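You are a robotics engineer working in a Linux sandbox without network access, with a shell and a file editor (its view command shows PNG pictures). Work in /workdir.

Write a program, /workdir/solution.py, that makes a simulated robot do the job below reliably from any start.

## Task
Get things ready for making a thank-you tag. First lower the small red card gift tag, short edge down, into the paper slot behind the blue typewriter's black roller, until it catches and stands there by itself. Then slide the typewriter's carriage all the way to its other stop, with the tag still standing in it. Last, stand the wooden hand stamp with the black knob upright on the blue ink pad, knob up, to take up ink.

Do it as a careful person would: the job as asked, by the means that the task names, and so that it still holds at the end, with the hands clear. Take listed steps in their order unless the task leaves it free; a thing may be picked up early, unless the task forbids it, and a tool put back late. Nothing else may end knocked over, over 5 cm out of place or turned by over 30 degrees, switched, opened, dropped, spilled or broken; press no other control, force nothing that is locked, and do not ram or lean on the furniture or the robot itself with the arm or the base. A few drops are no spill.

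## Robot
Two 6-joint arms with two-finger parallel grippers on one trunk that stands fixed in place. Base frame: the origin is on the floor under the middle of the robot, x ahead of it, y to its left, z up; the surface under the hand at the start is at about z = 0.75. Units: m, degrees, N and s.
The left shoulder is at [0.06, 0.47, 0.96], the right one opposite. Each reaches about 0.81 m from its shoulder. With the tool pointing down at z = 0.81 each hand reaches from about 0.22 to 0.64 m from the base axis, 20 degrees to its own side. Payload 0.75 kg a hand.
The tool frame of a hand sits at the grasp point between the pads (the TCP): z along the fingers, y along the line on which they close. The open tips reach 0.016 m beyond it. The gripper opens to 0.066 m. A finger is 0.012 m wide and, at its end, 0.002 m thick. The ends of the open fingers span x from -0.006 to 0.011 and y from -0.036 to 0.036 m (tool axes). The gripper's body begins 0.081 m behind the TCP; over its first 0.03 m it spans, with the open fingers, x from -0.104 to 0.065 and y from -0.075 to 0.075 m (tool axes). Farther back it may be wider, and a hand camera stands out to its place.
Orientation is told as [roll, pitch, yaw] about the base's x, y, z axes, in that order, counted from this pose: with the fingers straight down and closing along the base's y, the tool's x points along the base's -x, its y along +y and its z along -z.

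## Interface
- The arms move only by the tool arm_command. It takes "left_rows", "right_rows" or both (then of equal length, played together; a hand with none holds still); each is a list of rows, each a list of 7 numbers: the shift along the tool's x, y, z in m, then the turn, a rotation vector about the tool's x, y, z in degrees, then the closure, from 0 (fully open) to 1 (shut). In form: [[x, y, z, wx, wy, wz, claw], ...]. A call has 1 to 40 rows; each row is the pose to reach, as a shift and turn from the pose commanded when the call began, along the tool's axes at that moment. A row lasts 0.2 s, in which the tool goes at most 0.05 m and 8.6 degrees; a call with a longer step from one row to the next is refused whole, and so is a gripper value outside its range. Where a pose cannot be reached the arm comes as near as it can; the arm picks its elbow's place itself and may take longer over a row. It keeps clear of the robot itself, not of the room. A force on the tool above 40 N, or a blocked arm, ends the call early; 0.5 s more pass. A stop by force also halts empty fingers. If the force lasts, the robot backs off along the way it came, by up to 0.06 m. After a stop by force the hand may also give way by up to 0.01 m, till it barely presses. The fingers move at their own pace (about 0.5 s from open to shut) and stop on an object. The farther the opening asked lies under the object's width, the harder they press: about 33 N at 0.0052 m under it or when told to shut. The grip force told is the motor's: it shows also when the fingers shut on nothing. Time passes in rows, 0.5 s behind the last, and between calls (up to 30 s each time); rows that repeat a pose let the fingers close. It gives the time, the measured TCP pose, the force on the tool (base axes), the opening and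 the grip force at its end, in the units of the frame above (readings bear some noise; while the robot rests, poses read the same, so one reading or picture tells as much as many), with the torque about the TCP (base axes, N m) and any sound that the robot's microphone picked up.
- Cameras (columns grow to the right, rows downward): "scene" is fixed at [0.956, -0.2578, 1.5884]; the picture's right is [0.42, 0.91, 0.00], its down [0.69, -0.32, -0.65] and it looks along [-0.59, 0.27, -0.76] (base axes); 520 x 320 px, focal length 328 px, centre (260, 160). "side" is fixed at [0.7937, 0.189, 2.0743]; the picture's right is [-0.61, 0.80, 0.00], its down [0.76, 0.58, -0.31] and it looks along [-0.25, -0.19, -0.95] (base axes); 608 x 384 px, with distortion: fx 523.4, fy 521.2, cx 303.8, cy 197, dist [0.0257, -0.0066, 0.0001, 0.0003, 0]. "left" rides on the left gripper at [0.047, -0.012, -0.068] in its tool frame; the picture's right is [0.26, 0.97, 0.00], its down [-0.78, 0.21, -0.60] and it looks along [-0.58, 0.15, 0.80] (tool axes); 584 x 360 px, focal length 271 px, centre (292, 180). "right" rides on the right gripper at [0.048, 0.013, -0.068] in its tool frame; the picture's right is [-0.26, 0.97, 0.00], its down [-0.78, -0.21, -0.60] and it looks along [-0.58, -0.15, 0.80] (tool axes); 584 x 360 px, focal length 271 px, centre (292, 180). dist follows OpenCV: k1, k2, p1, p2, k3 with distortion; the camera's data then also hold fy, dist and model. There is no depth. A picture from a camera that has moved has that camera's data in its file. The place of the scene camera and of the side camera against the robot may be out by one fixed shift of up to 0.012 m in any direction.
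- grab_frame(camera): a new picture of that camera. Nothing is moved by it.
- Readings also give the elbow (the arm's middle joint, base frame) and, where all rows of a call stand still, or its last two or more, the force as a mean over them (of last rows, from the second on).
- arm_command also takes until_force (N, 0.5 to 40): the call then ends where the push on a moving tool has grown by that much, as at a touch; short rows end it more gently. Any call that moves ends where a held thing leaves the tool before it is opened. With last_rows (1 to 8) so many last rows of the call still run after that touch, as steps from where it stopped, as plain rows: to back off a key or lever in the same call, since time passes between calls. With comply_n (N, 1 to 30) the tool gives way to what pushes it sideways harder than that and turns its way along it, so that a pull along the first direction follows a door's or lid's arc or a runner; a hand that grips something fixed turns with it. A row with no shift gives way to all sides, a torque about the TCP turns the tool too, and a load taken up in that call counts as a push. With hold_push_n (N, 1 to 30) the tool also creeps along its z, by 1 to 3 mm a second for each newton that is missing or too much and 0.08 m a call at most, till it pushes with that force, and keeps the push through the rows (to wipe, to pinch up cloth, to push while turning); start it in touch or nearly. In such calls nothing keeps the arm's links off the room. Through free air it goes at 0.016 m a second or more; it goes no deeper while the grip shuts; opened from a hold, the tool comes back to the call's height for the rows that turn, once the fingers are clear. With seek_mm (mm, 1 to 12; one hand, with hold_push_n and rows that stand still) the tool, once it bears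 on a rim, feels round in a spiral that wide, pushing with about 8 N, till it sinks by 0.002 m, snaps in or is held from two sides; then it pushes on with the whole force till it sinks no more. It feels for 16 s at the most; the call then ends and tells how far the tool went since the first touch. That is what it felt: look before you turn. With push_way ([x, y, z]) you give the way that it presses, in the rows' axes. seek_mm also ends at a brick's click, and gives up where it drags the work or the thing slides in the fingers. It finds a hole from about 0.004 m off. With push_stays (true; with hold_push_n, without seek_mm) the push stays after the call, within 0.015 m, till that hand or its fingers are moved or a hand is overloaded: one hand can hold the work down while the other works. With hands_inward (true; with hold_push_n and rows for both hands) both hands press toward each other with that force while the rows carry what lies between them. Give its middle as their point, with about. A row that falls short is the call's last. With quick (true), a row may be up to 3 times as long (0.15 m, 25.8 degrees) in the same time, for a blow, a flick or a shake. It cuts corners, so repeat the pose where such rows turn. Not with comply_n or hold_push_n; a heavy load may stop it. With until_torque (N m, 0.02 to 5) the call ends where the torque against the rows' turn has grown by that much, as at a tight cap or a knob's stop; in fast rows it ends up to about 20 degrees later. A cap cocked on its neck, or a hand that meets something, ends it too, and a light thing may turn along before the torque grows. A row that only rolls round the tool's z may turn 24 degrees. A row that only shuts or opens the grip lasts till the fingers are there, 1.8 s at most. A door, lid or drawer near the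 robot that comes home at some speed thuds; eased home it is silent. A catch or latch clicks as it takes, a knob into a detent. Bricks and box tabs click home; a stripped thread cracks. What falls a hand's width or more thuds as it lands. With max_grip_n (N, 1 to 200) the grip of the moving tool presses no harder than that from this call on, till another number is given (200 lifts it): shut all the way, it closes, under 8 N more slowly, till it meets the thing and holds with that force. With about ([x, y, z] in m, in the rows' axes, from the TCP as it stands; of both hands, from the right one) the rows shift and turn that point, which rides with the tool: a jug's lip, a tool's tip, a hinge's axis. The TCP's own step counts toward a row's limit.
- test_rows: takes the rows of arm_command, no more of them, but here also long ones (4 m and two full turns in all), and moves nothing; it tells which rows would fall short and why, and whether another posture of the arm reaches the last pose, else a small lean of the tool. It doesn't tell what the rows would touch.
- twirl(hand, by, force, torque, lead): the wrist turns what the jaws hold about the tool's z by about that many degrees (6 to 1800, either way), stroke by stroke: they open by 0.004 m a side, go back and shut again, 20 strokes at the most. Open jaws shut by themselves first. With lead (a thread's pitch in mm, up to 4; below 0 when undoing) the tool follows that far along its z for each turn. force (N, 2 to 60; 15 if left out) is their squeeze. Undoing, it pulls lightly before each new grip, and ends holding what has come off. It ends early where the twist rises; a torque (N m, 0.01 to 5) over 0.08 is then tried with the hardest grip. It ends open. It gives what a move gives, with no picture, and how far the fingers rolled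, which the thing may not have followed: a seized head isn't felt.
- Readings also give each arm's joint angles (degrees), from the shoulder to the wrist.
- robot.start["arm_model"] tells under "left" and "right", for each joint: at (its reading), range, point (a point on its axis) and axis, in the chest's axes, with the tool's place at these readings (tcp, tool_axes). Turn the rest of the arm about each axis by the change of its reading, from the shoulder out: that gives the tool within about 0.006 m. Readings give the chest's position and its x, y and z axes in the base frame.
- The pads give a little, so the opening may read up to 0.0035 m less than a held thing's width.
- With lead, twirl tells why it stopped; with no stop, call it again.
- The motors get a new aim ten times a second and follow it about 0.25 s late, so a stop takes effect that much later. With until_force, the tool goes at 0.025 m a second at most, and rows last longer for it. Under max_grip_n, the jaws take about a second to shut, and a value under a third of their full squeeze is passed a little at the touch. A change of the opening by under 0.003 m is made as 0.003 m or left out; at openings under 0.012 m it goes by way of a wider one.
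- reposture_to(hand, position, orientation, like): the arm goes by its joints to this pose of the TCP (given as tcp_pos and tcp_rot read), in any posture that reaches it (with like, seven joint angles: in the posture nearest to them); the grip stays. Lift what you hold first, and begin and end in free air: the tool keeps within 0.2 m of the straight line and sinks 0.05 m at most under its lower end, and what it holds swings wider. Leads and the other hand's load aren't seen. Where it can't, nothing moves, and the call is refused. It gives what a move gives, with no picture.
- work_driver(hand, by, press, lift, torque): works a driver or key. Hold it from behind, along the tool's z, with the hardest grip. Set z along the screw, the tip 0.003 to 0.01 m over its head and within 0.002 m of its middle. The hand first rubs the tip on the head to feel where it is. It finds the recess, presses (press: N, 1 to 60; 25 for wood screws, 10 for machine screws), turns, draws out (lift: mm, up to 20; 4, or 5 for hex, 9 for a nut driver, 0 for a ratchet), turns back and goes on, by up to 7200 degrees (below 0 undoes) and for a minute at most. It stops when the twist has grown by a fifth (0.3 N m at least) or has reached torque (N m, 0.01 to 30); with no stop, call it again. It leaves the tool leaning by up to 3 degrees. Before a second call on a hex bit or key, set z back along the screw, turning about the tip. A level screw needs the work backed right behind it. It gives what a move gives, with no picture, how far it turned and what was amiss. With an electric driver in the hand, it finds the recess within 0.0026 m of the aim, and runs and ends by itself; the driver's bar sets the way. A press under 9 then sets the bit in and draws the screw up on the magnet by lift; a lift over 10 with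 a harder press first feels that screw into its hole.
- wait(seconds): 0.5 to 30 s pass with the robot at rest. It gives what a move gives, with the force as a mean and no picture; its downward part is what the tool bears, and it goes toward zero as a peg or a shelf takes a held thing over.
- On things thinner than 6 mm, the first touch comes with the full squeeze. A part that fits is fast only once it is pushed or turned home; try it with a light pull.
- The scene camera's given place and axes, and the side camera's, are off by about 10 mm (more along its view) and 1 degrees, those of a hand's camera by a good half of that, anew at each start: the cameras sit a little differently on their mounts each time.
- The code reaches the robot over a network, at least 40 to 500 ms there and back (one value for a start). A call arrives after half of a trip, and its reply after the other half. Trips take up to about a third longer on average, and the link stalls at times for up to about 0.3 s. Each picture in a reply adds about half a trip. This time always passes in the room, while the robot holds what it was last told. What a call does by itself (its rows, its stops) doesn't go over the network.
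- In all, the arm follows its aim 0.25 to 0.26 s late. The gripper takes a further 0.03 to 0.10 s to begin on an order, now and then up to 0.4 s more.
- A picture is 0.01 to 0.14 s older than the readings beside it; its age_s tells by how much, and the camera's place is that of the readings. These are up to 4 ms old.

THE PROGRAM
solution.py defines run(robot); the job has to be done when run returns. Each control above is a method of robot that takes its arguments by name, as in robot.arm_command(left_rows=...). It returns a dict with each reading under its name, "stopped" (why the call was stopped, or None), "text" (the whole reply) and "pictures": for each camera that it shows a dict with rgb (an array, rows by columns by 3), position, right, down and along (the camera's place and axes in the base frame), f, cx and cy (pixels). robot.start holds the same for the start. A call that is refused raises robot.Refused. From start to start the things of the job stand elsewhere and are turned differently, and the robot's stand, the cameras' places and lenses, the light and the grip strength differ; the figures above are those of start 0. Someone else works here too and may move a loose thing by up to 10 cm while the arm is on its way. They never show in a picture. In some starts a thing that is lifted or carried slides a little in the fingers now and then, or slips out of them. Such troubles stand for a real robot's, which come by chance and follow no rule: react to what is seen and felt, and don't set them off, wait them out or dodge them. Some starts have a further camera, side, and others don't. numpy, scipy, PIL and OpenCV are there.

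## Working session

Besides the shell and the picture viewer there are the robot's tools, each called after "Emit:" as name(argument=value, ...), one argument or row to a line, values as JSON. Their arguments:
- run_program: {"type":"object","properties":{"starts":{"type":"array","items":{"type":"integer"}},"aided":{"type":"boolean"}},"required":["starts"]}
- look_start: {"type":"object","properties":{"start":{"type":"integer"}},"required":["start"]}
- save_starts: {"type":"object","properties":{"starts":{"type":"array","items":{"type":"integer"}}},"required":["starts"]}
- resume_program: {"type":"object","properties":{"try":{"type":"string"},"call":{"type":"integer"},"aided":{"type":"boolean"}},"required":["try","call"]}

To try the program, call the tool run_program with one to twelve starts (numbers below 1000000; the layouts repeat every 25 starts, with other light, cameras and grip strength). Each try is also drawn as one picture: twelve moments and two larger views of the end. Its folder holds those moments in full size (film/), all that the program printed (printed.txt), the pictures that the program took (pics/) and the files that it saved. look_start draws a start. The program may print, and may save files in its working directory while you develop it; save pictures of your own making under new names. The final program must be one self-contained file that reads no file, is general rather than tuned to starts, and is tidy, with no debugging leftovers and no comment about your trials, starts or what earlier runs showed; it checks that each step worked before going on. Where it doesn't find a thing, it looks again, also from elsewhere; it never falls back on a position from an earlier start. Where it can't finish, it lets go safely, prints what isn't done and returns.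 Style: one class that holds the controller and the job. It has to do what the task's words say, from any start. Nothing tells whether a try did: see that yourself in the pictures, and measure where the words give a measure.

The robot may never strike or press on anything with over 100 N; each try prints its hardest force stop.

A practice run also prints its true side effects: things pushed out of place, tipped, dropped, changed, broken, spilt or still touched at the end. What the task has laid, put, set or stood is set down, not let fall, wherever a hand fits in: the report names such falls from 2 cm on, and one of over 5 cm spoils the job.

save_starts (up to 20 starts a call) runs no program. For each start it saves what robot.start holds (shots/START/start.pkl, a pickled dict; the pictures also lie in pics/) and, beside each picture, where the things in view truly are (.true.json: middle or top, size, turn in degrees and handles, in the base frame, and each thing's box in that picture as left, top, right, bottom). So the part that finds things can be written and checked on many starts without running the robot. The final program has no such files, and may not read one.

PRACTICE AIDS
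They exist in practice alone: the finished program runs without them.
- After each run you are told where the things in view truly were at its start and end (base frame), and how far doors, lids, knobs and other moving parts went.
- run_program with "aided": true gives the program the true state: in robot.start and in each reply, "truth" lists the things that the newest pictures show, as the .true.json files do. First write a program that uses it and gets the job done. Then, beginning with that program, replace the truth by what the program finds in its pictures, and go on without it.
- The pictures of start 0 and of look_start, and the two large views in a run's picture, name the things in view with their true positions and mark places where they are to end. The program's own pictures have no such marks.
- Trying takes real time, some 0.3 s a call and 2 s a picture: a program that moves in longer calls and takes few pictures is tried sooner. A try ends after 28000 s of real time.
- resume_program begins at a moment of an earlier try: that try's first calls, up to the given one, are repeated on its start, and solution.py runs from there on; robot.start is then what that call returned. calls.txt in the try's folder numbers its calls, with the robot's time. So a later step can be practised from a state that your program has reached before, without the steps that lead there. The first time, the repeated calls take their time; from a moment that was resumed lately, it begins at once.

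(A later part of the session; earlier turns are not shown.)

Emit:
run_program(
  starts=[97,98,99,115],
)

```text
start 97: the program ran to its end; ended at 292 s after 159 calls; force stops 1, the hardest at 40 N; side effects: none; picture: runs/061_start97/film.png
truly, at the start (base frame, m): gift tag middle [0.58, -0.33, 0.819], turned -90.0 degrees; typewriter paper slot top [0.536, -0.05, 0.833], turned -90.0 degrees; typewriter carriage middle [0.519, -0.048, 0.846], slid to 0.0 (shut 0.0, open 0.09); thanks stamp middle [0.425, 0.386, 0.784], turned 4.0 degrees; blue ink pad middle [0.51, 0.281, 0.757], turned 128.0 degrees; digit 6 key middle [0.378, -0.05, 0.819], slid to -0.0 (shut 0.0, open 0.009); digit 7 key middle [0.378, -0.073, 0.819], slid to -0.0 (shut 0.0, open 0.009); digit 5 key middle [0.378, -0.028, 0.819], slid to -0.0 (shut 0.0, open 0.009); digit 8 key middle [0.378, -0.095, 0.819], slid to -0.0 (shut 0.0, open 0.009); digit 4 key middle [0.378, -0.005, 0.819], slid to -0.0 (shut 0.0, open 0.009); letter y key middle [0.357, -0.061, 0.81], slid to -0.0 (shut 0.0, open 0.009); digit 9 key middle [0.378, -0.118, 0.819], slid to -0.0 (shut 0.0, open 0.009); letter t key middle [0.357, -0.039, 0.81], slid to -0.0 (shut 0.0, open 0.009); letter u key middle [0.357, -0.084, 0.81], slid to -0.0 (shut 0.0, open 0.009); letter r key middle [0.357, -0.016, 0.81], slid to -0.0 (shut 0.0, open 0.009); letter i key middle [0.357, -0.106, 0.81], slid to -0.0 (shut 0.0, open 0.009)
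truly, at the end (base frame, m): gift tag middle [0.533, 0.035, 0.883], turned -90.0 degrees; typewriter paper slot top [0.536, 0.04, 0.833], turned -90.0 degrees; typewriter carriage middle [0.519, 0.042, 0.846], slid to 0.0898 (shut 0.0, open 0.09); thanks stamp middle [0.513, 0.281, 0.799], turned -22.0 degrees; blue ink pad middle [0.51, 0.281, 0.757], turned 128.0 degrees; gum arabic pot middle [0.579, -0.33, 0.784], turned -90.0 degrees; letter p key middle [0.357, -0.151, 0.81], slid to -0.0 (shut 0.0, open 0.009); digit 0 key middle [0.378, -0.14, 0.819], slid to -0.0 (shut 0.0, open 0.009); letter o key middle [0.357, -0.129, 0.81], slid to -0.0 (shut 0.0, open 0.009); digit 9 key middle [0.378, -0.118, 0.819], slid to -0.0 (shut 0.0, open 0.009); letter k key middle [0.336, -0.118, 0.801], slid to -0.0 (shut 0.0, open 0.009); letter i key middle [0.357, -0.106, 0.81], slid to -0.0 (shut 0.0, open 0.009); digit 8 key middle [0.378, -0.095, 0.819], slid to -0.0 (shut 0.0, open 0.009); letter m key middle [0.315, -0.106, 0.792], slid to -0.0 (shut 0.0, open 0.009); letter j key middle [0.336, -0.095, 0.801], slid to -0.0 (shut 0.0, open 0.009); letter u key middle [0.357, -0.084, 0.81], slid to -0.0 (shut 0.0, open 0.009)
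truly, parts that move: typewriter carriage slides from 0 (shut) to 90 (open) mm: 0 at the start, 0 to 90 on the way, 89.8 at the end; digit 6 key slides from 0 (shut) to 9 (open) mm: -0 at the start, -0 to -0 on the way, -0 at the end; digit 7 key slides from 0 (shut) to 9 (open) mm: -0 at the start, -0 to -0 on the way, -0 at the end; digit 5 key slides from 0 (shut) to 9 (open) mm: -0 at the start, -0 to -0 on the way, -0 at the end; digit 8 key slides from 0 (shut) to 9 (open) mm: -0 at the start, -0 to -0 on the way, -0 at the end; digit 4 key slides from 0 (shut) to 9 (open) mm: -0 at the start, -0 to -0 on the way, -0 at the end; letter y key slides from 0 (shut) to 9 (open) mm: -0 at the start, -0 to -0 on the way, -0 at the end; digit 9 key slides from 0 (shut) to 9 (open) mm: -0 at the start, -0 to -0 on the way, -0 at the end
[survey pic 7] Setback: the typewriter is nowhere to be seen.
The job is done.

start 98: the program ran to its end; ended at 208 s after 121 calls; force stops 0; side effects: none; picture: runs/061_start98/film.png
truly, at the start (base frame, m): gift tag middle [0.58, -0.33, 0.819], turned -90.0 degrees; typewriter paper slot top [0.536, -0.05, 0.833], turned -90.0 degrees; typewriter carriage middle [0.519, -0.048, 0.846], slid to 0.0 (shut 0.0, open 0.09); thanks stamp middle [0.34, 0.144, 0.784], turned -6.0 degrees; blue ink pad middle [0.47, 0.254, 0.757], turned -170.0 degrees; digit 8 key middle [0.378, -0.095, 0.819], slid to -0.0 (shut 0.0, open 0.009); digit 9 key middle [0.378, -0.118, 0.819], slid to -0.0 (shut 0.0, open 0.009); digit 7 key middle [0.378, -0.073, 0.819], slid to -0.0 (shut 0.0, open 0.009); digit 0 key middle [0.378, -0.14, 0.819], slid to -0.0 (shut 0.0, open 0.009); digit 6 key middle [0.378, -0.05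, 0.819], slid to -0.0 (shut 0.0, open 0.009); letter i key middle [0.357, -0.106, 0.81], slid to -0.0 (shut 0.0, open 0.009); letter u key middle [0.357, -0.084, 0.81], slid to -0.0 (shut 0.0, open 0.009); letter o key middle [0.357, -0.129, 0.81], slid to -0.0 (shut 0.0, open 0.009); letter y key middle [0.357, -0.061, 0.81], slid to -0.0 (shut 0.0, open 0.009); letter p key middle [0.357, -0.151, 0.81], slid to -0.0 (shut 0.0, open 0.009); digit 5 key middle [0.378, -0.028, 0.819], slid to -0.0 (shut 0.0, open 0.009)
truly, at the end (base frame, m): gift tag middle [0.533, 0.036, 0.883], turned -90.0 degrees; typewriter paper slot top [0.536, 0.04, 0.833], turned -90.0 degrees; typewriter carriage middle [0.519, 0.042, 0.846], slid to 0.09 (shut 0.0, open 0.09); thanks stamp middle [0.471, 0.251, 0.799], turned 24.0 degrees; blue ink pad middle [0.47, 0.254, 0.757], turned -170.0 degrees; gum arabic pot middle [0.58, -0.33, 0.784], turned -89.0 degrees; letter p key middle [0.357, -0.151, 0.81], slid to -0.0 (shut 0.0, open 0.009); digit 0 key middle [0.378, -0.14, 0.819], slid to -0.0 (shut 0.0, open 0.009); letter l key middle [0.336, -0.14, 0.801], slid to -0.0 (shut 0.0, open 0.009); letter o key middle [0.357, -0.129, 0.81], slid to -0.0 (shut 0.0, open 0.009); digit 9 key middle [0.378, -0.118, 0.819], slid to -0.0 (shut 0.0, open 0.009); letter k key middle [0.336, -0.118, 0.801], slid to -0.0 (shut 0.0, open 0.009); letter i key middle [0.357, -0.106, 0.81], slid to -0.0 (shut 0.0, open 0.009); digit 8 key middle [0.378, -0.095, 0.819], slid to -0.0 (shut 0.0, open 0.009); letter m key middle [0.315, -0.106, 0.792], slid to -0.0 (shut 0.0, open 0.009); letter j key middle [0.336, -0.095, 0.801], slid to -0.0 (shut 0.0, open 0.009)
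truly, parts that move: typewriter carriage slides from 0 (shut) to 90 (open) mm: 0 at the start, 0 to 90 on the way, 90 at the end; digit 8 key slides from 0 (shut) to 9 (open) mm: -0 at the start, -0 to -0 on the way, -0 at the end; digit 9 key slides from 0 (shut) to 9 (open) mm: -0 at the start, -0 to -0 on the way, -0 at the end; digit 7 key slides from 0 (shut) to 9 (open) mm: -0 at the start, -0 to -0 on the way, -0 at the end; digit 0 key slides from 0 (shut) to 9 (open) mm: -0 at the start, -0 to -0 on the way, -0 at the end; digit 6 key slides from 0 (shut) to 9 (open) mm: -0 at the start, -0 to -0 on the way, -0 at the end; letter i key slides from 0 (shut) to 9 (open) mm: -0 at the start, -0 to -0 on the way, -0 at the end; letter u key slides from 0 (shut) to 9 (open) mm: -0 at the start, -0 to -0 on the way, -0 at the end
The job is done.

start 99: the program ran to its end; ended at 317 s after 161 calls; force stops 1, the hardest at 40 N; side effects: none; picture: runs/061_start99/film.png
truly, at the start (base frame, m): gift tag middle [0.53, -0.38, 0.819], turned -90.0 degrees; typewriter paper slot top [0.486, -0.1, 0.833], turned -90.0 degrees; typewriter carriage middle [0.469, -0.098, 0.846], slid to 0.0 (shut 0.0, open 0.09); thanks stamp middle [0.415, 0.215, 0.784], turned 56.0 degrees; blue ink pad middle [0.626, 0.177, 0.757], turned 120.0 degrees; digit 5 key middle [0.328, -0.078, 0.819], slid to -0.0 (shut 0.0, open 0.009); digit 6 key middle [0.328, -0.1, 0.819], slid to -0.0 (shut 0.0, open 0.009); digit 4 key middle [0.328, -0.055, 0.819], slid to -0.0 (shut 0.0, open 0.009); digit 7 key middle [0.328, -0.123, 0.819], slid to -0.0 (shut 0.0, open 0.009); digit 3 key middle [0.328, -0.033, 0.819], slid to -0.0 (shut 0.0, open 0.009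); letter t key middle [0.307, -0.089, 0.81], slid to -0.0 (shut 0.0, open 0.009); letter r key middle [0.307, -0.066, 0.81], slid to -0.0 (shut 0.0, open 0.009); letter y key middle [0.307, -0.111, 0.81], slid to -0.0 (shut 0.0, open 0.009); letter e key middle [0.307, -0.044, 0.81], slid to -0.0 (shut 0.0, open 0.009); digit 8 key middle [0.328, -0.145, 0.819], slid to -0.0 (shut 0.0, open 0.009); digit 2 key middle [0.328, -0.01, 0.819], slid to -0.0 (shut 0.0, open 0.009)
truly, at the end (base frame, m): gift tag middle [0.483, -0.015, 0.883], turned -90.0 degrees; typewriter paper slot top [0.486, -0.01, 0.833], turned -90.0 degrees; typewriter carriage middle [0.469, -0.008, 0.846], slid to 0.09 (shut 0.0, open 0.09); thanks stamp middle [0.628, 0.175, 0.799], turned 106.0 degrees; blue ink pad middle [0.627, 0.177, 0.757], turned 120.0 degrees; gum arabic pot middle [0.53, -0.38, 0.784], turned -90.0 degrees; digit 0 key middle [0.328, -0.19, 0.819], slid to -0.0 (shut 0.0, open 0.009); letter p key middle [0.307, -0.201, 0.81], slid to -0.0 (shut 0.0, open 0.009); digit 9 key middle [0.328, -0.168, 0.819], slid to -0.0 (shut 0.0, open 0.009); letter o key middle [0.307, -0.179, 0.81], slid to -0.0 (shut 0.0, open 0.009); letter l key middle [0.286, -0.19, 0.801], slid to -0.0 (shut 0.0, open 0.009); letter i key middle [0.307, -0.156, 0.81], slid to -0.0 (shut 0.0, open 0.009); digit 8 key middle [0.328, -0.145, 0.819], slid to -0.0 (shut 0.0, open 0.009); letter k key middle [0.286, -0.168, 0.801], slid to -0.0 (shut 0.0, open 0.009); letter u key middle [0.307, -0.134, 0.81], slid to -0.0 (shut 0.0, open 0.009); letter j key middle [0.286, -0.145, 0.801], slid to -0.0 (shut 0.0, open 0.009)
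truly, parts that move: typewriter carriage slides from 0 (shut) to 90 (open) mm: 0 at the start, 0 to 90 on the way, 90 at the end; digit 5 key slides from 0 (shut) to 9 (open) mm: -0 at the start, -0 to -0 on the way, -0 at the end; digit 6 key slides from 0 (shut) to 9 (open) mm: -0 at the start, -0 to -0 on the way, -0 at the end; digit 4 key slides from 0 (shut) to 9 (open) mm: -0 at the start, -0 to -0 on the way, -0 at the end; digit 7 key slides from 0 (shut) to 9 (open) mm: -0 at the start, -0 to -0 on the way, -0 at the end; digit 3 key slides from 0 (shut) to 9 (open) mm: -0 at the start, -0 to -0 on the way, -0 at the end; letter t key slides from 0 (shut) to 9 (open) mm: -0 at the start, -0 to -0 on the way, -0 at the end; letter r key slides from 0 (shut) to 9 (open) mm: -0 at the start, -0 to -0 on the way, -0 at the end
[survey pic 7] Setback: the typewriter is nowhere to be seen.
The job is done.

start 115: the program ran to its end; ended at 233 s after 123 calls; force stops 0; side effects: none; picture: runs/061_start115/film.png
truly, at the start (base frame, m): gift tag middle [0.53, -0.38, 0.819], turned -90.0 degrees; typewriter paper slot top [0.486, -0.1, 0.833], turned -90.0 degrees; typewriter carriage middle [0.469, -0.098, 0.846], slid to 0.0 (shut 0.0, open 0.09); thanks stamp middle [0.399, 0.128, 0.784], turned -46.0 degrees; blue ink pad middle [0.459, 0.344, 0.757], turned -80.0 degrees; digit 1 key middle [0.328, 0.012, 0.819], slid to -0.0 (shut 0.0, open 0.009); digit 2 key middle [0.328, -0.01, 0.819], slid to -0.0 (shut 0.0, open 0.009); letter q key middle [0.307, 0.001, 0.81], slid to -0.0 (shut 0.0, open 0.009); digit 5 key middle [0.328, -0.078, 0.819], slid to -0.0 (shut 0.0, open 0.009); digit 4 key middle [0.328, -0.055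, 0.819], slid to -0.0 (shut 0.0, open 0.009); digit 6 key middle [0.328, -0.1, 0.819], slid to -0.0 (shut 0.0, open 0.009); digit 3 key middle [0.328, -0.033, 0.819], slid to -0.0 (shut 0.0, open 0.009); letter w key middle [0.307, -0.021, 0.81], slid to -0.0 (shut 0.0, open 0.009); digit 7 key middle [0.328, -0.123, 0.819], slid to -0.0 (shut 0.0, open 0.009); letter a key middle [0.286, -0.01, 0.801], slid to -0.0 (shut 0.0, open 0.009); letter r key middle [0.307, -0.066, 0.81], slid to -0.0 (shut 0.0, open 0.009)
truly, at the end (base frame, m): gift tag middle [0.483, -0.017, 0.883], turned -90.0 degrees; typewriter paper slot top [0.486, -0.01, 0.833], turned -90.0 degrees; typewriter carriage middle [0.469, -0.008, 0.846], slid to 0.09 (shut 0.0, open 0.09); thanks stamp middle [0.462, 0.344, 0.799], turned -64.0 degrees; blue ink pad middle [0.459, 0.344, 0.757], turned -80.0 degrees; gum arabic pot middle [0.53, -0.38, 0.784], turned -89.0 degrees; letter p key middle [0.307, -0.201, 0.81], slid to -0.0 (shut 0.0, open 0.009); letter i key middle [0.307, -0.156, 0.81], slid to -0.0 (shut 0.0, open 0.009); digit 7 key middle [0.328, -0.123, 0.819], slid to -0.0 (shut 0.0, open 0.009); letter y key middle [0.307, -0.111, 0.81], slid to -0.0 (shut 0.0, open 0.009); digit 6 key middle [0.328, -0.1, 0.819], slid to -0.0 (shut 0.0, open 0.009); typewriter middle [0.365, -0.1, 0.796], turned -90.0 degrees; letter t key middle [0.307, -0.089, 0.81], slid to -0.0 (shut 0.0, open 0.009); digit 5 key middle [0.328, -0.078, 0.819], slid to -0.0 (shut 0.0, open 0.009); space bar middle [0.246, -0.1, 0.784], slid to -0.0 (shut 0.0, open 0.008); digit 4 key middle [0.328, -0.055, 0.819], slid to -0.0 (shut 0.0, open 0.009)
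truly, parts that move: typewriter carriage slides from 0 (shut) to 90 (open) mm: 0 at the start, 0 to 90 on the way, 90 at the end; digit 1 key slides from 0 (shut) to 9 (open) mm: -0 at the start, -0 to -0 on the way, -0 at the end; digit 2 key slides from 0 (shut) to 9 (open) mm: -0 at the start, -0 to -0 on the way, -0 at the end; letter q key slides from 0 (shut) to 9 (open) mm: -0 at the start, -0 to -0 on the way, -0 at the end; digit 5 key slides from 0 (shut) to 9 (open) mm: -0 at the start, -0 to -0 on the way, -0 at the end; digit 4 key slides from 0 (shut) to 9 (open) mm: -0 at the start, -0 to -0 on the way, -0 at the end; digit 6 key slides from 0 (shut) to 9 (open) mm: -0 at the start, -0 to -0 on the way, -0 at the end; digit 3 key slides from 0 (shut) to 9 (open) mm: -0 at the start, -0 to -0 on the way, -0 at the end
The job is done.
```

```bash
cd /workdir && cp src/sol.py solution.py && python3 -m pyflakes solution.py 2>&1 | head; python3 -c "import ast;ast.parse(open('solution.py').read())" && grep -n "open(\|import \|pickle\|truth" solution.py; awk 'length>120' solution.py | wc -l; md5sum solution.py
```

```text
python3.13: No module named pyflakes
6:from contextlib import suppress
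7:from copy import copy
8:from functools import lru_cache
9:from types import SimpleNamespace
11:import cv2
12:import numpy as np
13:from scipy.ndimage import distance_transform_edt, map_coordinates
14:from scipy.spatial import ConvexHull
15:from scipy.spatial.transform import Rotation
0
1549c21539d9d23ad88103722e283bfd  solution.py
```

Emit:
run_program(
  starts=[731200,48226,905152,264378,517904,83930,640056,372982,198408,856334,429760,11886],
)

```text
start 731200: the program ran to its end; ended at 241 s after 128 calls; force stops 0; side effects: none; picture: runs/062_start731200/film.png
truly, at the start (base frame, m): gift tag middle [0.58, -0.33, 0.819], turned -90.0 degrees; typewriter paper slot top [0.536, -0.05, 0.833], turned -90.0 degrees; typewriter carriage middle [0.519, -0.048, 0.846], slid to 0.0 (shut 0.0, open 0.09); thanks stamp middle [0.274, 0.17, 0.784], turned 156.0 degrees; blue ink pad middle [0.665, 0.217, 0.757], turned 18.0 degrees; digit 9 key middle [0.378, -0.117, 0.819], slid to -0.0 (shut 0.0, open 0.009); digit 8 key middle [0.378, -0.095, 0.819], slid to -0.0 (shut 0.0, open 0.009); digit 0 key middle [0.378, -0.14, 0.819], slid to -0.0 (shut 0.0, open 0.009); digit 7 key middle [0.378, -0.072, 0.819], slid to -0.0 (shut 0.0, open 0.009); letter i key middle [0.357, -0.106, 0.81], slid to -0.0 (shut 0.0, open 0.009); letter o key middle [0.357, -0.129, 0.81], slid to -0.0 (shut 0.0, open 0.009); letter u key middle [0.357, -0.084, 0.81], slid to -0.0 (shut 0.0, open 0.009); letter p key middle [0.357, -0.151, 0.81], slid to -0.0 (shut 0.0, open 0.009); digit 6 key middle [0.378, -0.05, 0.819], slid to -0.0 (shut 0.0, open 0.009); letter y key middle [0.357, -0.061, 0.81], slid to -0.0 (shut 0.0, open 0.009); letter k key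 middle [0.336, -0.117, 0.801], slid to -0.0 (shut 0.0, open 0.009)
truly, at the end (base frame, m): gift tag middle [0.533, 0.037, 0.883], turned -90.0 degrees; typewriter paper slot top [0.536, 0.04, 0.833], turned -90.0 degrees; typewriter carriage middle [0.519, 0.042, 0.846], slid to 0.0898 (shut 0.0, open 0.09); thanks stamp middle [0.665, 0.217, 0.799], turned -146.0 degrees; blue ink pad middle [0.665, 0.217, 0.757], turned 18.0 degrees; gum arabic pot middle [0.58, -0.33, 0.784], turned -90.0 degrees; letter p key middle [0.357, -0.151, 0.81], slid to -0.0 (shut 0.0, open 0.009); digit 0 key middle [0.378, -0.14, 0.819], slid to -0.0 (shut 0.0, open 0.009); letter l key middle [0.336, -0.14, 0.801], slid to -0.0 (shut 0.0, open 0.009); letter o key middle [0.357, -0.129, 0.81], slid to -0.0 (shut 0.0, open 0.009); digit 9 key middle [0.378, -0.117, 0.819], slid to -0.0 (shut 0.0, open 0.009); letter k key middle [0.336, -0.117, 0.801], slid to -0.0 (shut 0.0, open 0.009); letter i key middle [0.357, -0.106, 0.81], slid to -0.0 (shut 0.0, open 0.009); digit 8 key middle [0.378, -0.095, 0.819], slid to -0.0 (shut 0.0, open 0.009); letter m key middle [0.315, -0.106, 0.792], slid to -0.0 (shut 0.0, open 0.009); letter j key middle [0.336, -0.095, 0.801], slid to -0.0 (shut 0.0, open 0.009)
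truly, parts that move: typewriter carriage slides from 0 (shut) to 90 (open) mm: 0 at the start, 0 to 90 on the way, 89.8 at the end; digit 9 key slides from 0 (shut) to 9 (open) mm: -0 at the start, -0 to -0 on the way, -0 at the end; digit 8 key slides from 0 (shut) to 9 (open) mm: -0 at the start, -0 to -0 on the way, -0 at the end; digit 0 key slides from 0 (shut) to 9 (open) mm: -0 at the start, -0 to -0 on the way, -0 at the end; digit 7 key slides from 0 (shut) to 9 (open) mm: -0 at the start, -0 to -0 on the way, -0 at the end; letter i key slides from 0 (shut) to 9 (open) mm: -0 at the start, -0 to -0 on the way, -0 at the end; letter o key slides from 0 (shut) to 9 (open) mm: -0 at the start, -0 to -0 on the way, -0 at the end; letter u key slides from 0 (shut) to 9 (open) mm: -0 at the start, -0 to -0 on the way, -0 at the end
The job is done.

start 48226: the program ran to its end; ended at 217 s after 128 calls; force stops 2, the hardest at 40 N; side effects: none; picture: runs/062_start48226/film.png
truly, at the start (base frame, m): gift tag middle [0.53, -0.28, 0.819], turned -90.0 degrees; typewriter paper slot top [0.486, 0.0, 0.833], turned -90.0 degrees; typewriter carriage middle [0.469, 0.002, 0.846], slid to 0.0 (shut 0.0, open 0.09); thanks stamp middle [0.422, 0.219, 0.784], turned 175.0 degrees; blue ink pad middle [0.568, 0.219, 0.757], turned 112.0 degrees; digit 9 key middle [0.328, -0.068, 0.819], slid to -0.0 (shut 0.0, open 0.009); digit 8 key middle [0.328, -0.045, 0.819], slid to -0.0 (shut 0.0, open 0.009); digit 0 key middle [0.328, -0.09, 0.819], slid to -0.0 (shut 0.0, open 0.009); digit 7 key middle [0.328, -0.023, 0.819], slid to -0.0 (shut 0.0, open 0.009); letter o key middle [0.307, -0.079, 0.81], slid to -0.0 (shut 0.0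, open 0.009); letter p key middle [0.307, -0.101, 0.81], slid to -0.0 (shut 0.0, open 0.009); digit 5 key middle [0.328, 0.022, 0.819], slid to -0.0 (shut 0.0, open 0.009); digit 4 key middle [0.328, 0.045, 0.819], slid to -0.0 (shut 0.0, open 0.009); letter r key middle [0.307, 0.034, 0.81], slid to -0.0 (shut 0.0, open 0.009); digit 3 key middle [0.328, 0.067, 0.819], slid to -0.0 (shut 0.0, open 0.009); letter f key middle [0.286, 0.022, 0.801], slid to -0.0 (shut 0.0, open 0.009)
truly, at the end (base frame, m): gift tag middle [0.489, 0.086, 0.883], turned -90.0 degrees; typewriter paper slot top [0.486, 0.091, 0.833], turned -90.0 degrees; typewriter carriage middle [0.469, 0.093, 0.846], slid to 0.09 (shut 0.0, open 0.09); thanks stamp middle [0.57, 0.215, 0.799], turned -158.0 degrees; blue ink pad middle [0.568, 0.219, 0.757], turned 112.0 degrees; gum arabic pot middle [0.53, -0.28, 0.784], turned -90.0 degrees; digit 1 key middle [0.328, 0.113, 0.819], slid to -0.0 (shut 0.0, open 0.009); letter q key middle [0.307, 0.101, 0.81], slid to -0.0 (shut 0.0, open 0.009); digit 2 key middle [0.328, 0.09, 0.819], slid to -0.0 (shut 0.0, open 0.009); letter p key middle [0.308, -0.101, 0.81], slid to -0.0 (shut 0.0, open 0.009); digit 0 key middle [0.329, -0.09, 0.819], slid to -0.0 (shut 0.0, open 0.009); letter a key middle [0.286, 0.09, 0.801], slid to -0.0 (shut 0.0, open 0.009); letter w key middle [0.307, 0.079, 0.81], slid to -0.0 (shut 0.0, open 0.009); digit 3 key middle [0.328, 0.068, 0.819], slid to -0.0 (shut 0.0, open 0.009); letter l key middle [0.287, -0.09, 0.801], slid to -0.0 (shut 0.0, open 0.009); letter o key middle [0.307, -0.079, 0.81], slid to -0.0 (shut 0.0, open 0.009)
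truly, parts that move: typewriter carriage slides from 0 (shut) to 90 (open) mm: 0 at the start, 0 to 90 on the way, 90 at the end; digit 9 key slides from 0 (shut) to 9 (open) mm: -0 at the start, -0 to -0 on the way, -0 at the end; digit 8 key slides from 0 (shut) to 9 (open) mm: -0 at the start, -0 to -0 on the way, -0 at the end; digit 0 key slides from 0 (shut) to 9 (open) mm: -0 at the start, -0 to -0 on the way, -0 at the end; digit 7 key slides from 0 (shut) to 9 (open) mm: -0 at the start, -0 to -0 on the way, -0 at the end; letter o key slides from 0 (shut) to 9 (open) mm: -0 at the start, -0 to -0 on the way, -0 at the end; letter p key slides from 0 (shut) to 9 (open) mm: -0 at the start, -0 to -0 on the way, -0 at the end; digit 5 key slides from 0 (shut) to 9 (open) mm: -0 at the start, -0 to -0 on the way, -0 at the end
The job is done.

start 905152: the program ran to its end; ended at 213 s after 134 calls; force stops 1, the hardest at 40 N; side effects: none; picture: runs/062_start905152/film.png
truly, at the start (base frame, m): gift tag middle [0.53, -0.33, 0.819], turned -90.0 degrees; typewriter paper slot top [0.486, -0.05, 0.833], turned -90.0 degrees; typewriter carriage middle [0.469, -0.048, 0.846], slid to 0.0 (shut 0.0, open 0.09); thanks stamp middle [0.394, 0.252, 0.784], turned 5.0 degrees; blue ink pad middle [0.546, 0.185, 0.757], turned 49.0 degrees; digit 7 key middle [0.328, -0.072, 0.819], slid to -0.0 (shut 0.0, open 0.009); digit 8 key middle [0.328, -0.095, 0.819], slid to -0.0 (shut 0.0, open 0.009); digit 6 key middle [0.328, -0.05, 0.819], slid to -0.0 (shut 0.0, open 0.009); digit 9 key middle [0.328, -0.117, 0.819], slid to -0.0 (shut 0.0, open 0.009); digit 5 key middle [0.328, -0.027, 0.819], slid to -0.0 (shut 0.0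, open 0.009); digit 0 key middle [0.328, -0.14, 0.819], slid to -0.0 (shut 0.0, open 0.009); letter u key middle [0.307, -0.084, 0.81], slid to -0.0 (shut 0.0, open 0.009); digit 4 key middle [0.328, -0.005, 0.819], slid to -0.0 (shut 0.0, open 0.009); letter y key middle [0.307, -0.061, 0.81], slid to -0.0 (shut 0.0, open 0.009); letter i key middle [0.307, -0.106, 0.81], slid to -0.0 (shut 0.0, open 0.009); letter t key middle [0.307, -0.039, 0.81], slid to -0.0 (shut 0.0, open 0.009)
truly, at the end (base frame, m): gift tag middle [0.483, 0.034, 0.883], turned -90.0 degrees; typewriter paper slot top [0.486, 0.04, 0.833], turned -90.0 degrees; typewriter carriage middle [0.469, 0.042, 0.846], slid to 0.09 (shut 0.0, open 0.09); thanks stamp middle [0.562, 0.187, 0.799], turned 49.0 degrees; blue ink pad middle [0.546, 0.185, 0.757], turned 49.0 degrees; gum arabic pot middle [0.53, -0.33, 0.784], turned -90.0 degrees; digit 0 key middle [0.328, -0.14, 0.819], slid to -0.0 (shut 0.0, open 0.009); letter p key middle [0.307, -0.151, 0.81], slid to -0.0 (shut 0.0, open 0.009); letter o key middle [0.307, -0.129, 0.81], slid to -0.0 (shut 0.0, open 0.009); digit 9 key middle [0.328, -0.118, 0.819], slid to -0.0 (shut 0.0, open 0.009); letter l key middle [0.286, -0.14, 0.801], slid to -0.0 (shut 0.0, open 0.009); letter i key middle [0.307, -0.106, 0.81], slid to -0.0 (shut 0.0, open 0.009); letter k key middle [0.286, -0.118, 0.801], slid to -0.0 (shut 0.0, open 0.009); digit 8 key middle [0.328, -0.095, 0.819], slid to -0.0 (shut 0.0, open 0.009); letter j key middle [0.286, -0.095, 0.801], slid to -0.0 (shut 0.0, open 0.009); letter u key middle [0.307, -0.084, 0.81], slid to -0.0 (shut 0.0, open 0.009)
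truly, parts that move: typewriter carriage slides from 0 (shut) to 90 (open) mm: 0 at the start, 0 to 90 on the way, 90 at the end; digit 7 key slides from 0 (shut) to 9 (open) mm: -0 at the start, -0 to -0 on the way, -0 at the end; digit 8 key slides from 0 (shut) to 9 (open) mm: -0 at the start, -0 to -0 on the way, -0 at the end; digit 6 key slides from 0 (shut) to 9 (open) mm: -0 at the start, -0 to -0 on the way, -0 at the end; digit 9 key slides from 0 (shut) to 9 (open) mm: -0 at the start, -0 to -0 on the way, -0 at the end; digit 5 key slides from 0 (shut) to 9 (open) mm: -0 at the start, -0 to -0 on the way, -0 at the end; digit 0 key slides from 0 (shut) to 9 (open) mm: -0 at the start, -0 to -0 on the way, -0 at the end; letter u key slides from 0 (shut) to 9 (open) mm: -0 at the start, -0 to -0 on the way, -0 at the end
The job is done.

start 264378: the program ran to its end; ended at 227 s after 131 calls; force stops 1, the hardest at 40 N; side effects: none; picture: runs/062_start264378/film.png
truly, at the start (base frame, m): gift tag middle [0.53, -0.33, 0.819], turned -90.0 degrees; typewriter paper slot top [0.486, -0.05, 0.833], turned -90.0 degrees; typewriter carriage middle [0.469, -0.048, 0.846], slid to 0.0 (shut 0.0, open 0.09); thanks stamp middle [0.378, 0.185, 0.784], turned -127.0 degrees; blue ink pad middle [0.562, 0.267, 0.757], turned 142.0 degrees; digit 8 key middle [0.328, -0.095, 0.819], slid to -0.0 (shut 0.0, open 0.009); digit 7 key middle [0.328, -0.073, 0.819], slid to -0.0 (shut 0.0, open 0.009); digit 9 key middle [0.328, -0.118, 0.819], slid to -0.0 (shut 0.0, open 0.009); digit 6 key middle [0.328, -0.05, 0.819], slid to -0.0 (shut 0.0, open 0.009); letter u key middle [0.307, -0.084, 0.81], slid to -0.0 (shut 0.0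, open 0.009); digit 0 key middle [0.328, -0.14, 0.819], slid to -0.0 (shut 0.0, open 0.009); letter i key middle [0.307, -0.106, 0.81], slid to -0.0 (shut 0.0, open 0.009); letter y key middle [0.307, -0.061, 0.81], slid to -0.0 (shut 0.0, open 0.009); digit 5 key middle [0.328, -0.028, 0.819], slid to -0.0 (shut 0.0, open 0.009); letter o key middle [0.307, -0.129, 0.81], slid to -0.0 (shut 0.0, open 0.009); letter t key middle [0.307, -0.039, 0.81], slid to -0.0 (shut 0.0, open 0.009)
truly, at the end (base frame, m): gift tag middle [0.489, 0.035, 0.883], turned -90.0 degrees; typewriter paper slot top [0.486, 0.04, 0.833], turned -90.0 degrees; typewriter carriage middle [0.469, 0.042, 0.846], slid to 0.09 (shut 0.0, open 0.09); thanks stamp middle [0.564, 0.267, 0.799], turned -68.0 degrees; blue ink pad middle [0.563, 0.267, 0.757], turned 142.0 degrees; gum arabic pot middle [0.53, -0.33, 0.784], turned -90.0 degrees; letter p key middle [0.307, -0.151, 0.81], slid to -0.0 (shut 0.0, open 0.009); digit 0 key middle [0.328, -0.14, 0.819], slid to -0.0 (shut 0.0, open 0.009); letter o key middle [0.307, -0.129, 0.81], slid to -0.0 (shut 0.0, open 0.009); letter l key middle [0.286, -0.14, 0.801], slid to -0.0 (shut 0.0, open 0.009); digit 9 key middle [0.328, -0.118, 0.819], slid to -0.0 (shut 0.0, open 0.009); letter k key middle [0.286, -0.118, 0.801], slid to -0.0 (shut 0.0, open 0.009); letter i key middle [0.307, -0.106, 0.81], slid to -0.0 (shut 0.0, open 0.009); digit 8 key middle [0.328, -0.095, 0.819], slid to -0.0 (shut 0.0, open 0.009); letter j key middle [0.286, -0.095, 0.801], slid to -0.0 (shut 0.0, open 0.009); letter m key middle [0.265, -0.106, 0.792], slid to -0.0 (shut 0.0, open 0.009)
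truly, parts that move: typewriter carriage slides from 0 (shut) to 90 (open) mm: 0 at the start, 0 to 90 on the way, 90 at the end; digit 8 key slides from 0 (shut) to 9 (open) mm: -0 at the start, -0 to -0 on the way, -0 at the end; digit 7 key slides from 0 (shut) to 9 (open) mm: -0 at the start, -0 to -0 on the way, -0 at the end; digit 9 key slides from 0 (shut) to 9 (open) mm: -0 at the start, -0 to -0 on the way, -0 at the end; digit 6 key slides from 0 (shut) to 9 (open) mm: -0 at the start, -0 to -0 on the way, -0 at the end; letter u key slides from 0 (shut) to 9 (open) mm: -0 at the start, -0 to -0 on the way, -0 at the end; digit 0 key slides from 0 (shut) to 9 (open) mm: -0 at the start, -0 to -0 on the way, -0 at the end; letter i key slides from 0 (shut) to 9 (open) mm: -0 at the start, -0 to -0 on the way, -0 at the end
The job is done.

start 517904: the program ran to its end; ended at 207 s after 131 calls; force stops 1, the hardest at 40 N; side effects: none; picture: runs/062_start517904/film.png
truly, at the start (base frame, m): gift tag middle [0.53, -0.33, 0.819], turned -90.0 degrees; typewriter paper slot top [0.486, -0.05, 0.833], turned -90.0 degrees; typewriter carriage middle [0.469, -0.048, 0.846], slid to 0.0 (shut 0.0, open 0.09); thanks stamp middle [0.325, 0.329, 0.784], turned -9.0 degrees; blue ink pad middle [0.612, 0.247, 0.757], turned -18.0 degrees; digit 8 key middle [0.328, -0.095, 0.819], slid to -0.0 (shut 0.0, open 0.009); digit 7 key middle [0.328, -0.073, 0.819], slid to -0.0 (shut 0.0, open 0.009); digit 9 key middle [0.328, -0.118, 0.819], slid to -0.0 (shut 0.0, open 0.009); digit 6 key middle [0.328, -0.05, 0.819], slid to -0.0 (shut 0.0, open 0.009); digit 0 key middle [0.328, -0.14, 0.819], slid to -0.0 (shut 0.0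, open 0.009); digit 5 key middle [0.328, -0.028, 0.819], slid to -0.0 (shut 0.0, open 0.009); letter u key middle [0.307, -0.084, 0.81], slid to -0.0 (shut 0.0, open 0.009); letter i key middle [0.307, -0.106, 0.81], slid to -0.0 (shut 0.0, open 0.009); letter y key middle [0.307, -0.061, 0.81], slid to -0.0 (shut 0.0, open 0.009); letter o key middle [0.307, -0.129, 0.81], slid to -0.0 (shut 0.0, open 0.009); letter t key middle [0.307, -0.039, 0.81], slid to -0.0 (shut 0.0, open 0.009)
truly, at the end (base frame, m): gift tag middle [0.483, 0.035, 0.883], turned -90.0 degrees; typewriter paper slot top [0.486, 0.04, 0.833], turned -90.0 degrees; typewriter carriage middle [0.469, 0.042, 0.846], slid to 0.09 (shut 0.0, open 0.09); thanks stamp middle [0.614, 0.247, 0.799], turned 147.0 degrees; blue ink pad middle [0.612, 0.247, 0.757], turned -18.0 degrees; gum arabic pot middle [0.53, -0.33, 0.784], turned -90.0 degrees; letter p key middle [0.307, -0.151, 0.81], slid to -0.0 (shut 0.0, open 0.009); digit 0 key middle [0.328, -0.14, 0.819], slid to -0.0 (shut 0.0, open 0.009); letter o key middle [0.307, -0.129, 0.81], slid to -0.0 (shut 0.0, open 0.009); letter l key middle [0.286, -0.14, 0.801], slid to -0.0 (shut 0.0, open 0.009); digit 9 key middle [0.328, -0.118, 0.819], slid to -0.0 (shut 0.0, open 0.009); letter k key middle [0.286, -0.118, 0.801], slid to -0.0 (shut 0.0, open 0.009); letter i key middle [0.307, -0.106, 0.81], slid to -0.0 (shut 0.0, open 0.009); digit 8 key middle [0.328, -0.095, 0.819], slid to -0.0 (shut 0.0, open 0.009); letter j key middle [0.286, -0.095, 0.801], slid to -0.0 (shut 0.0, open 0.009); letter u key middle [0.307, -0.084, 0.81], slid to -0.0 (shut 0.0, open 0.009)
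truly, parts that move: typewriter carriage slides from 0 (shut) to 90 (open) mm: 0 at the start, 0 to 90 on the way, 90 at the end; digit 8 key slides from 0 (shut) to 9 (open) mm: -0 at the start, -0 to -0 on the way, -0 at the end; digit 7 key slides from 0 (shut) to 9 (open) mm: -0 at the start, -0 to -0 on the way, -0 at the end; digit 9 key slides from 0 (shut) to 9 (open) mm: -0 at the start, -0 to -0 on the way, -0 at the end; digit 6 key slides from 0 (shut) to 9 (open) mm: -0 at the start, -0 to -0 on the way, -0 at the end; digit 0 key slides from 0 (shut) to 9 (open) mm: -0 at the start, -0 to -0 on the way, -0 at the end; digit 5 key slides from 0 (shut) to 9 (open) mm: -0 at the start, -0 to -0 on the way, -0 at the end; letter u key slides from 0 (shut) to 9 (open) mm: -0 at the start, -0 to -0 on the way, -0 at the end
The job is done.

start 83930: the program ran to its end; ended at 202 s after 131 calls; force stops 1, the hardest at 40 N; side effects: none; picture: runs/062_start83930/film.png
truly, at the start (base frame, m): gift tag middle [0.53, -0.33, 0.819], turned -90.0 degrees; typewriter paper slot top [0.486, -0.05, 0.833], turned -90.0 degrees; typewriter carriage middle [0.469, -0.048, 0.846], slid to 0.0 (shut 0.0, open 0.09); thanks stamp middle [0.327, 0.297, 0.784], turned 153.0 degrees; blue ink pad middle [0.467, 0.386, 0.757], turned -17.0 degrees; digit 8 key middle [0.328, -0.095, 0.819], slid to -0.0 (shut 0.0, open 0.009); digit 7 key middle [0.328, -0.072, 0.819], slid to -0.0 (shut 0.0, open 0.009); digit 9 key middle [0.328, -0.117, 0.819], slid to -0.0 (shut 0.0, open 0.009); digit 6 key middle [0.328, -0.05, 0.819], slid to -0.0 (shut 0.0, open 0.009); digit 0 key middle [0.328, -0.14, 0.819], slid to -0.0 (shut 0.0,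 open 0.009); letter u key middle [0.307, -0.084, 0.81], slid to -0.0 (shut 0.0, open 0.009); letter i key middle [0.307, -0.106, 0.81], slid to -0.0 (shut 0.0, open 0.009); digit 5 key middle [0.328, -0.027, 0.819], slid to -0.0 (shut 0.0, open 0.009); letter y key middle [0.307, -0.061, 0.81], slid to -0.0 (shut 0.0, open 0.009); letter o key middle [0.307, -0.129, 0.81], slid to -0.0 (shut 0.0, open 0.009); letter t key middle [0.307, -0.039, 0.81], slid to -0.0 (shut 0.0, open 0.009)
truly, at the end (base frame, m): gift tag middle [0.489, 0.034, 0.883], turned -90.0 degrees; typewriter paper slot top [0.486, 0.04, 0.833], turned -90.0 degrees; typewriter carriage middle [0.469, 0.042, 0.846], slid to 0.09 (shut 0.0, open 0.09); thanks stamp middle [0.467, 0.386, 0.799], turned 179.0 degrees; blue ink pad middle [0.467, 0.386, 0.757], turned -17.0 degrees; gum arabic pot middle [0.53, -0.33, 0.784], turned -90.0 degrees; digit 0 key middle [0.328, -0.14, 0.819], slid to -0.0 (shut 0.0, open 0.009); letter p key middle [0.307, -0.151, 0.81], slid to -0.0 (shut 0.0, open 0.009); letter o key middle [0.307, -0.129, 0.81], slid to -0.0 (shut 0.0, open 0.009); digit 9 key middle [0.328, -0.117, 0.819], slid to -0.0 (shut 0.0, open 0.009); letter l key middle [0.286, -0.14, 0.801], slid to -0.0 (shut 0.0, open 0.009); letter i key middle [0.307, -0.106, 0.81], slid to -0.0 (shut 0.0, open 0.009); letter k key middle [0.286, -0.117, 0.801], slid to -0.0 (shut 0.0, open 0.009); digit 8 key middle [0.328, -0.095, 0.819], slid to -0.0 (shut 0.0, open 0.009); letter j key middle [0.286, -0.095, 0.801], slid to -0.0 (shut 0.0, open 0.009); letter u key middle [0.307, -0.084, 0.81], slid to -0.0 (shut 0.0, open 0.009)
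truly, parts that move: typewriter carriage slides from 0 (shut) to 90 (open) mm: 0 at the start, 0 to 90 on the way, 90 at the end; digit 8 key slides from 0 (shut) to 9 (open) mm: -0 at the start, -0 to -0 on the way, -0 at the end; digit 7 key slides from 0 (shut) to 9 (open) mm: -0 at the start, -0 to -0 on the way, -0 at the end; digit 9 key slides from 0 (shut) to 9 (open) mm: -0 at the start, -0 to -0 on the way, -0 at the end; digit 6 key slides from 0 (shut) to 9 (open) mm: -0 at the start, -0 to -0 on the way, -0 at the end; digit 0 key slides from 0 (shut) to 9 (open) mm: -0 at the start, -0 to -0 on the way, -0 at the end; letter u key slides from 0 (shut) to 9 (open) mm: -0 at the start, -0 to -0 on the way, -0 at the end; letter i key slides from 0 (shut) to 9 (open) mm: -0 at the start, -0 to -0 on the way, -0 at the end
The job is done.

start 640056: the program ran to its end; ended at 265 s after 134 calls; force stops 1, the hardest at 40 N; side effects: none; picture: runs/062_start640056/film.png
truly, at the start (base frame, m): gift tag middle [0.53, -0.33, 0.819], turned -90.0 degrees; typewriter paper slot top [0.486, -0.05, 0.833], turned -90.0 degrees; typewriter carriage middle [0.469, -0.048, 0.846], slid to 0.0 (shut 0.0, open 0.09); thanks stamp middle [0.31, 0.379, 0.784], turned -95.0 degrees; blue ink pad middle [0.5, 0.383, 0.757], turned 175.0 degrees; digit 7 key middle [0.328, -0.073, 0.819], slid to -0.0 (shut 0.0, open 0.009); digit 6 key middle [0.328, -0.05, 0.819], slid to -0.0 (shut 0.0, open 0.009); digit 8 key middle [0.328, -0.095, 0.819], slid to -0.0 (shut 0.0, open 0.009); digit 5 key middle [0.328, -0.028, 0.819], slid to -0.0 (shut 0.0, open 0.009); digit 9 key middle [0.328, -0.118, 0.819], slid to -0.0 (shut 0.0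, open 0.009); digit 4 key middle [0.328, -0.005, 0.819], slid to -0.0 (shut 0.0, open 0.009); digit 0 key middle [0.328, -0.14, 0.819], slid to -0.0 (shut 0.0, open 0.009); letter y key middle [0.307, -0.061, 0.81], slid to -0.0 (shut 0.0, open 0.009); letter u key middle [0.307, -0.084, 0.81], slid to -0.0 (shut 0.0, open 0.009); letter t key middle [0.307, -0.039, 0.81], slid to -0.0 (shut 0.0, open 0.009); letter i key middle [0.307, -0.106, 0.81], slid to -0.0 (shut 0.0, open 0.009)
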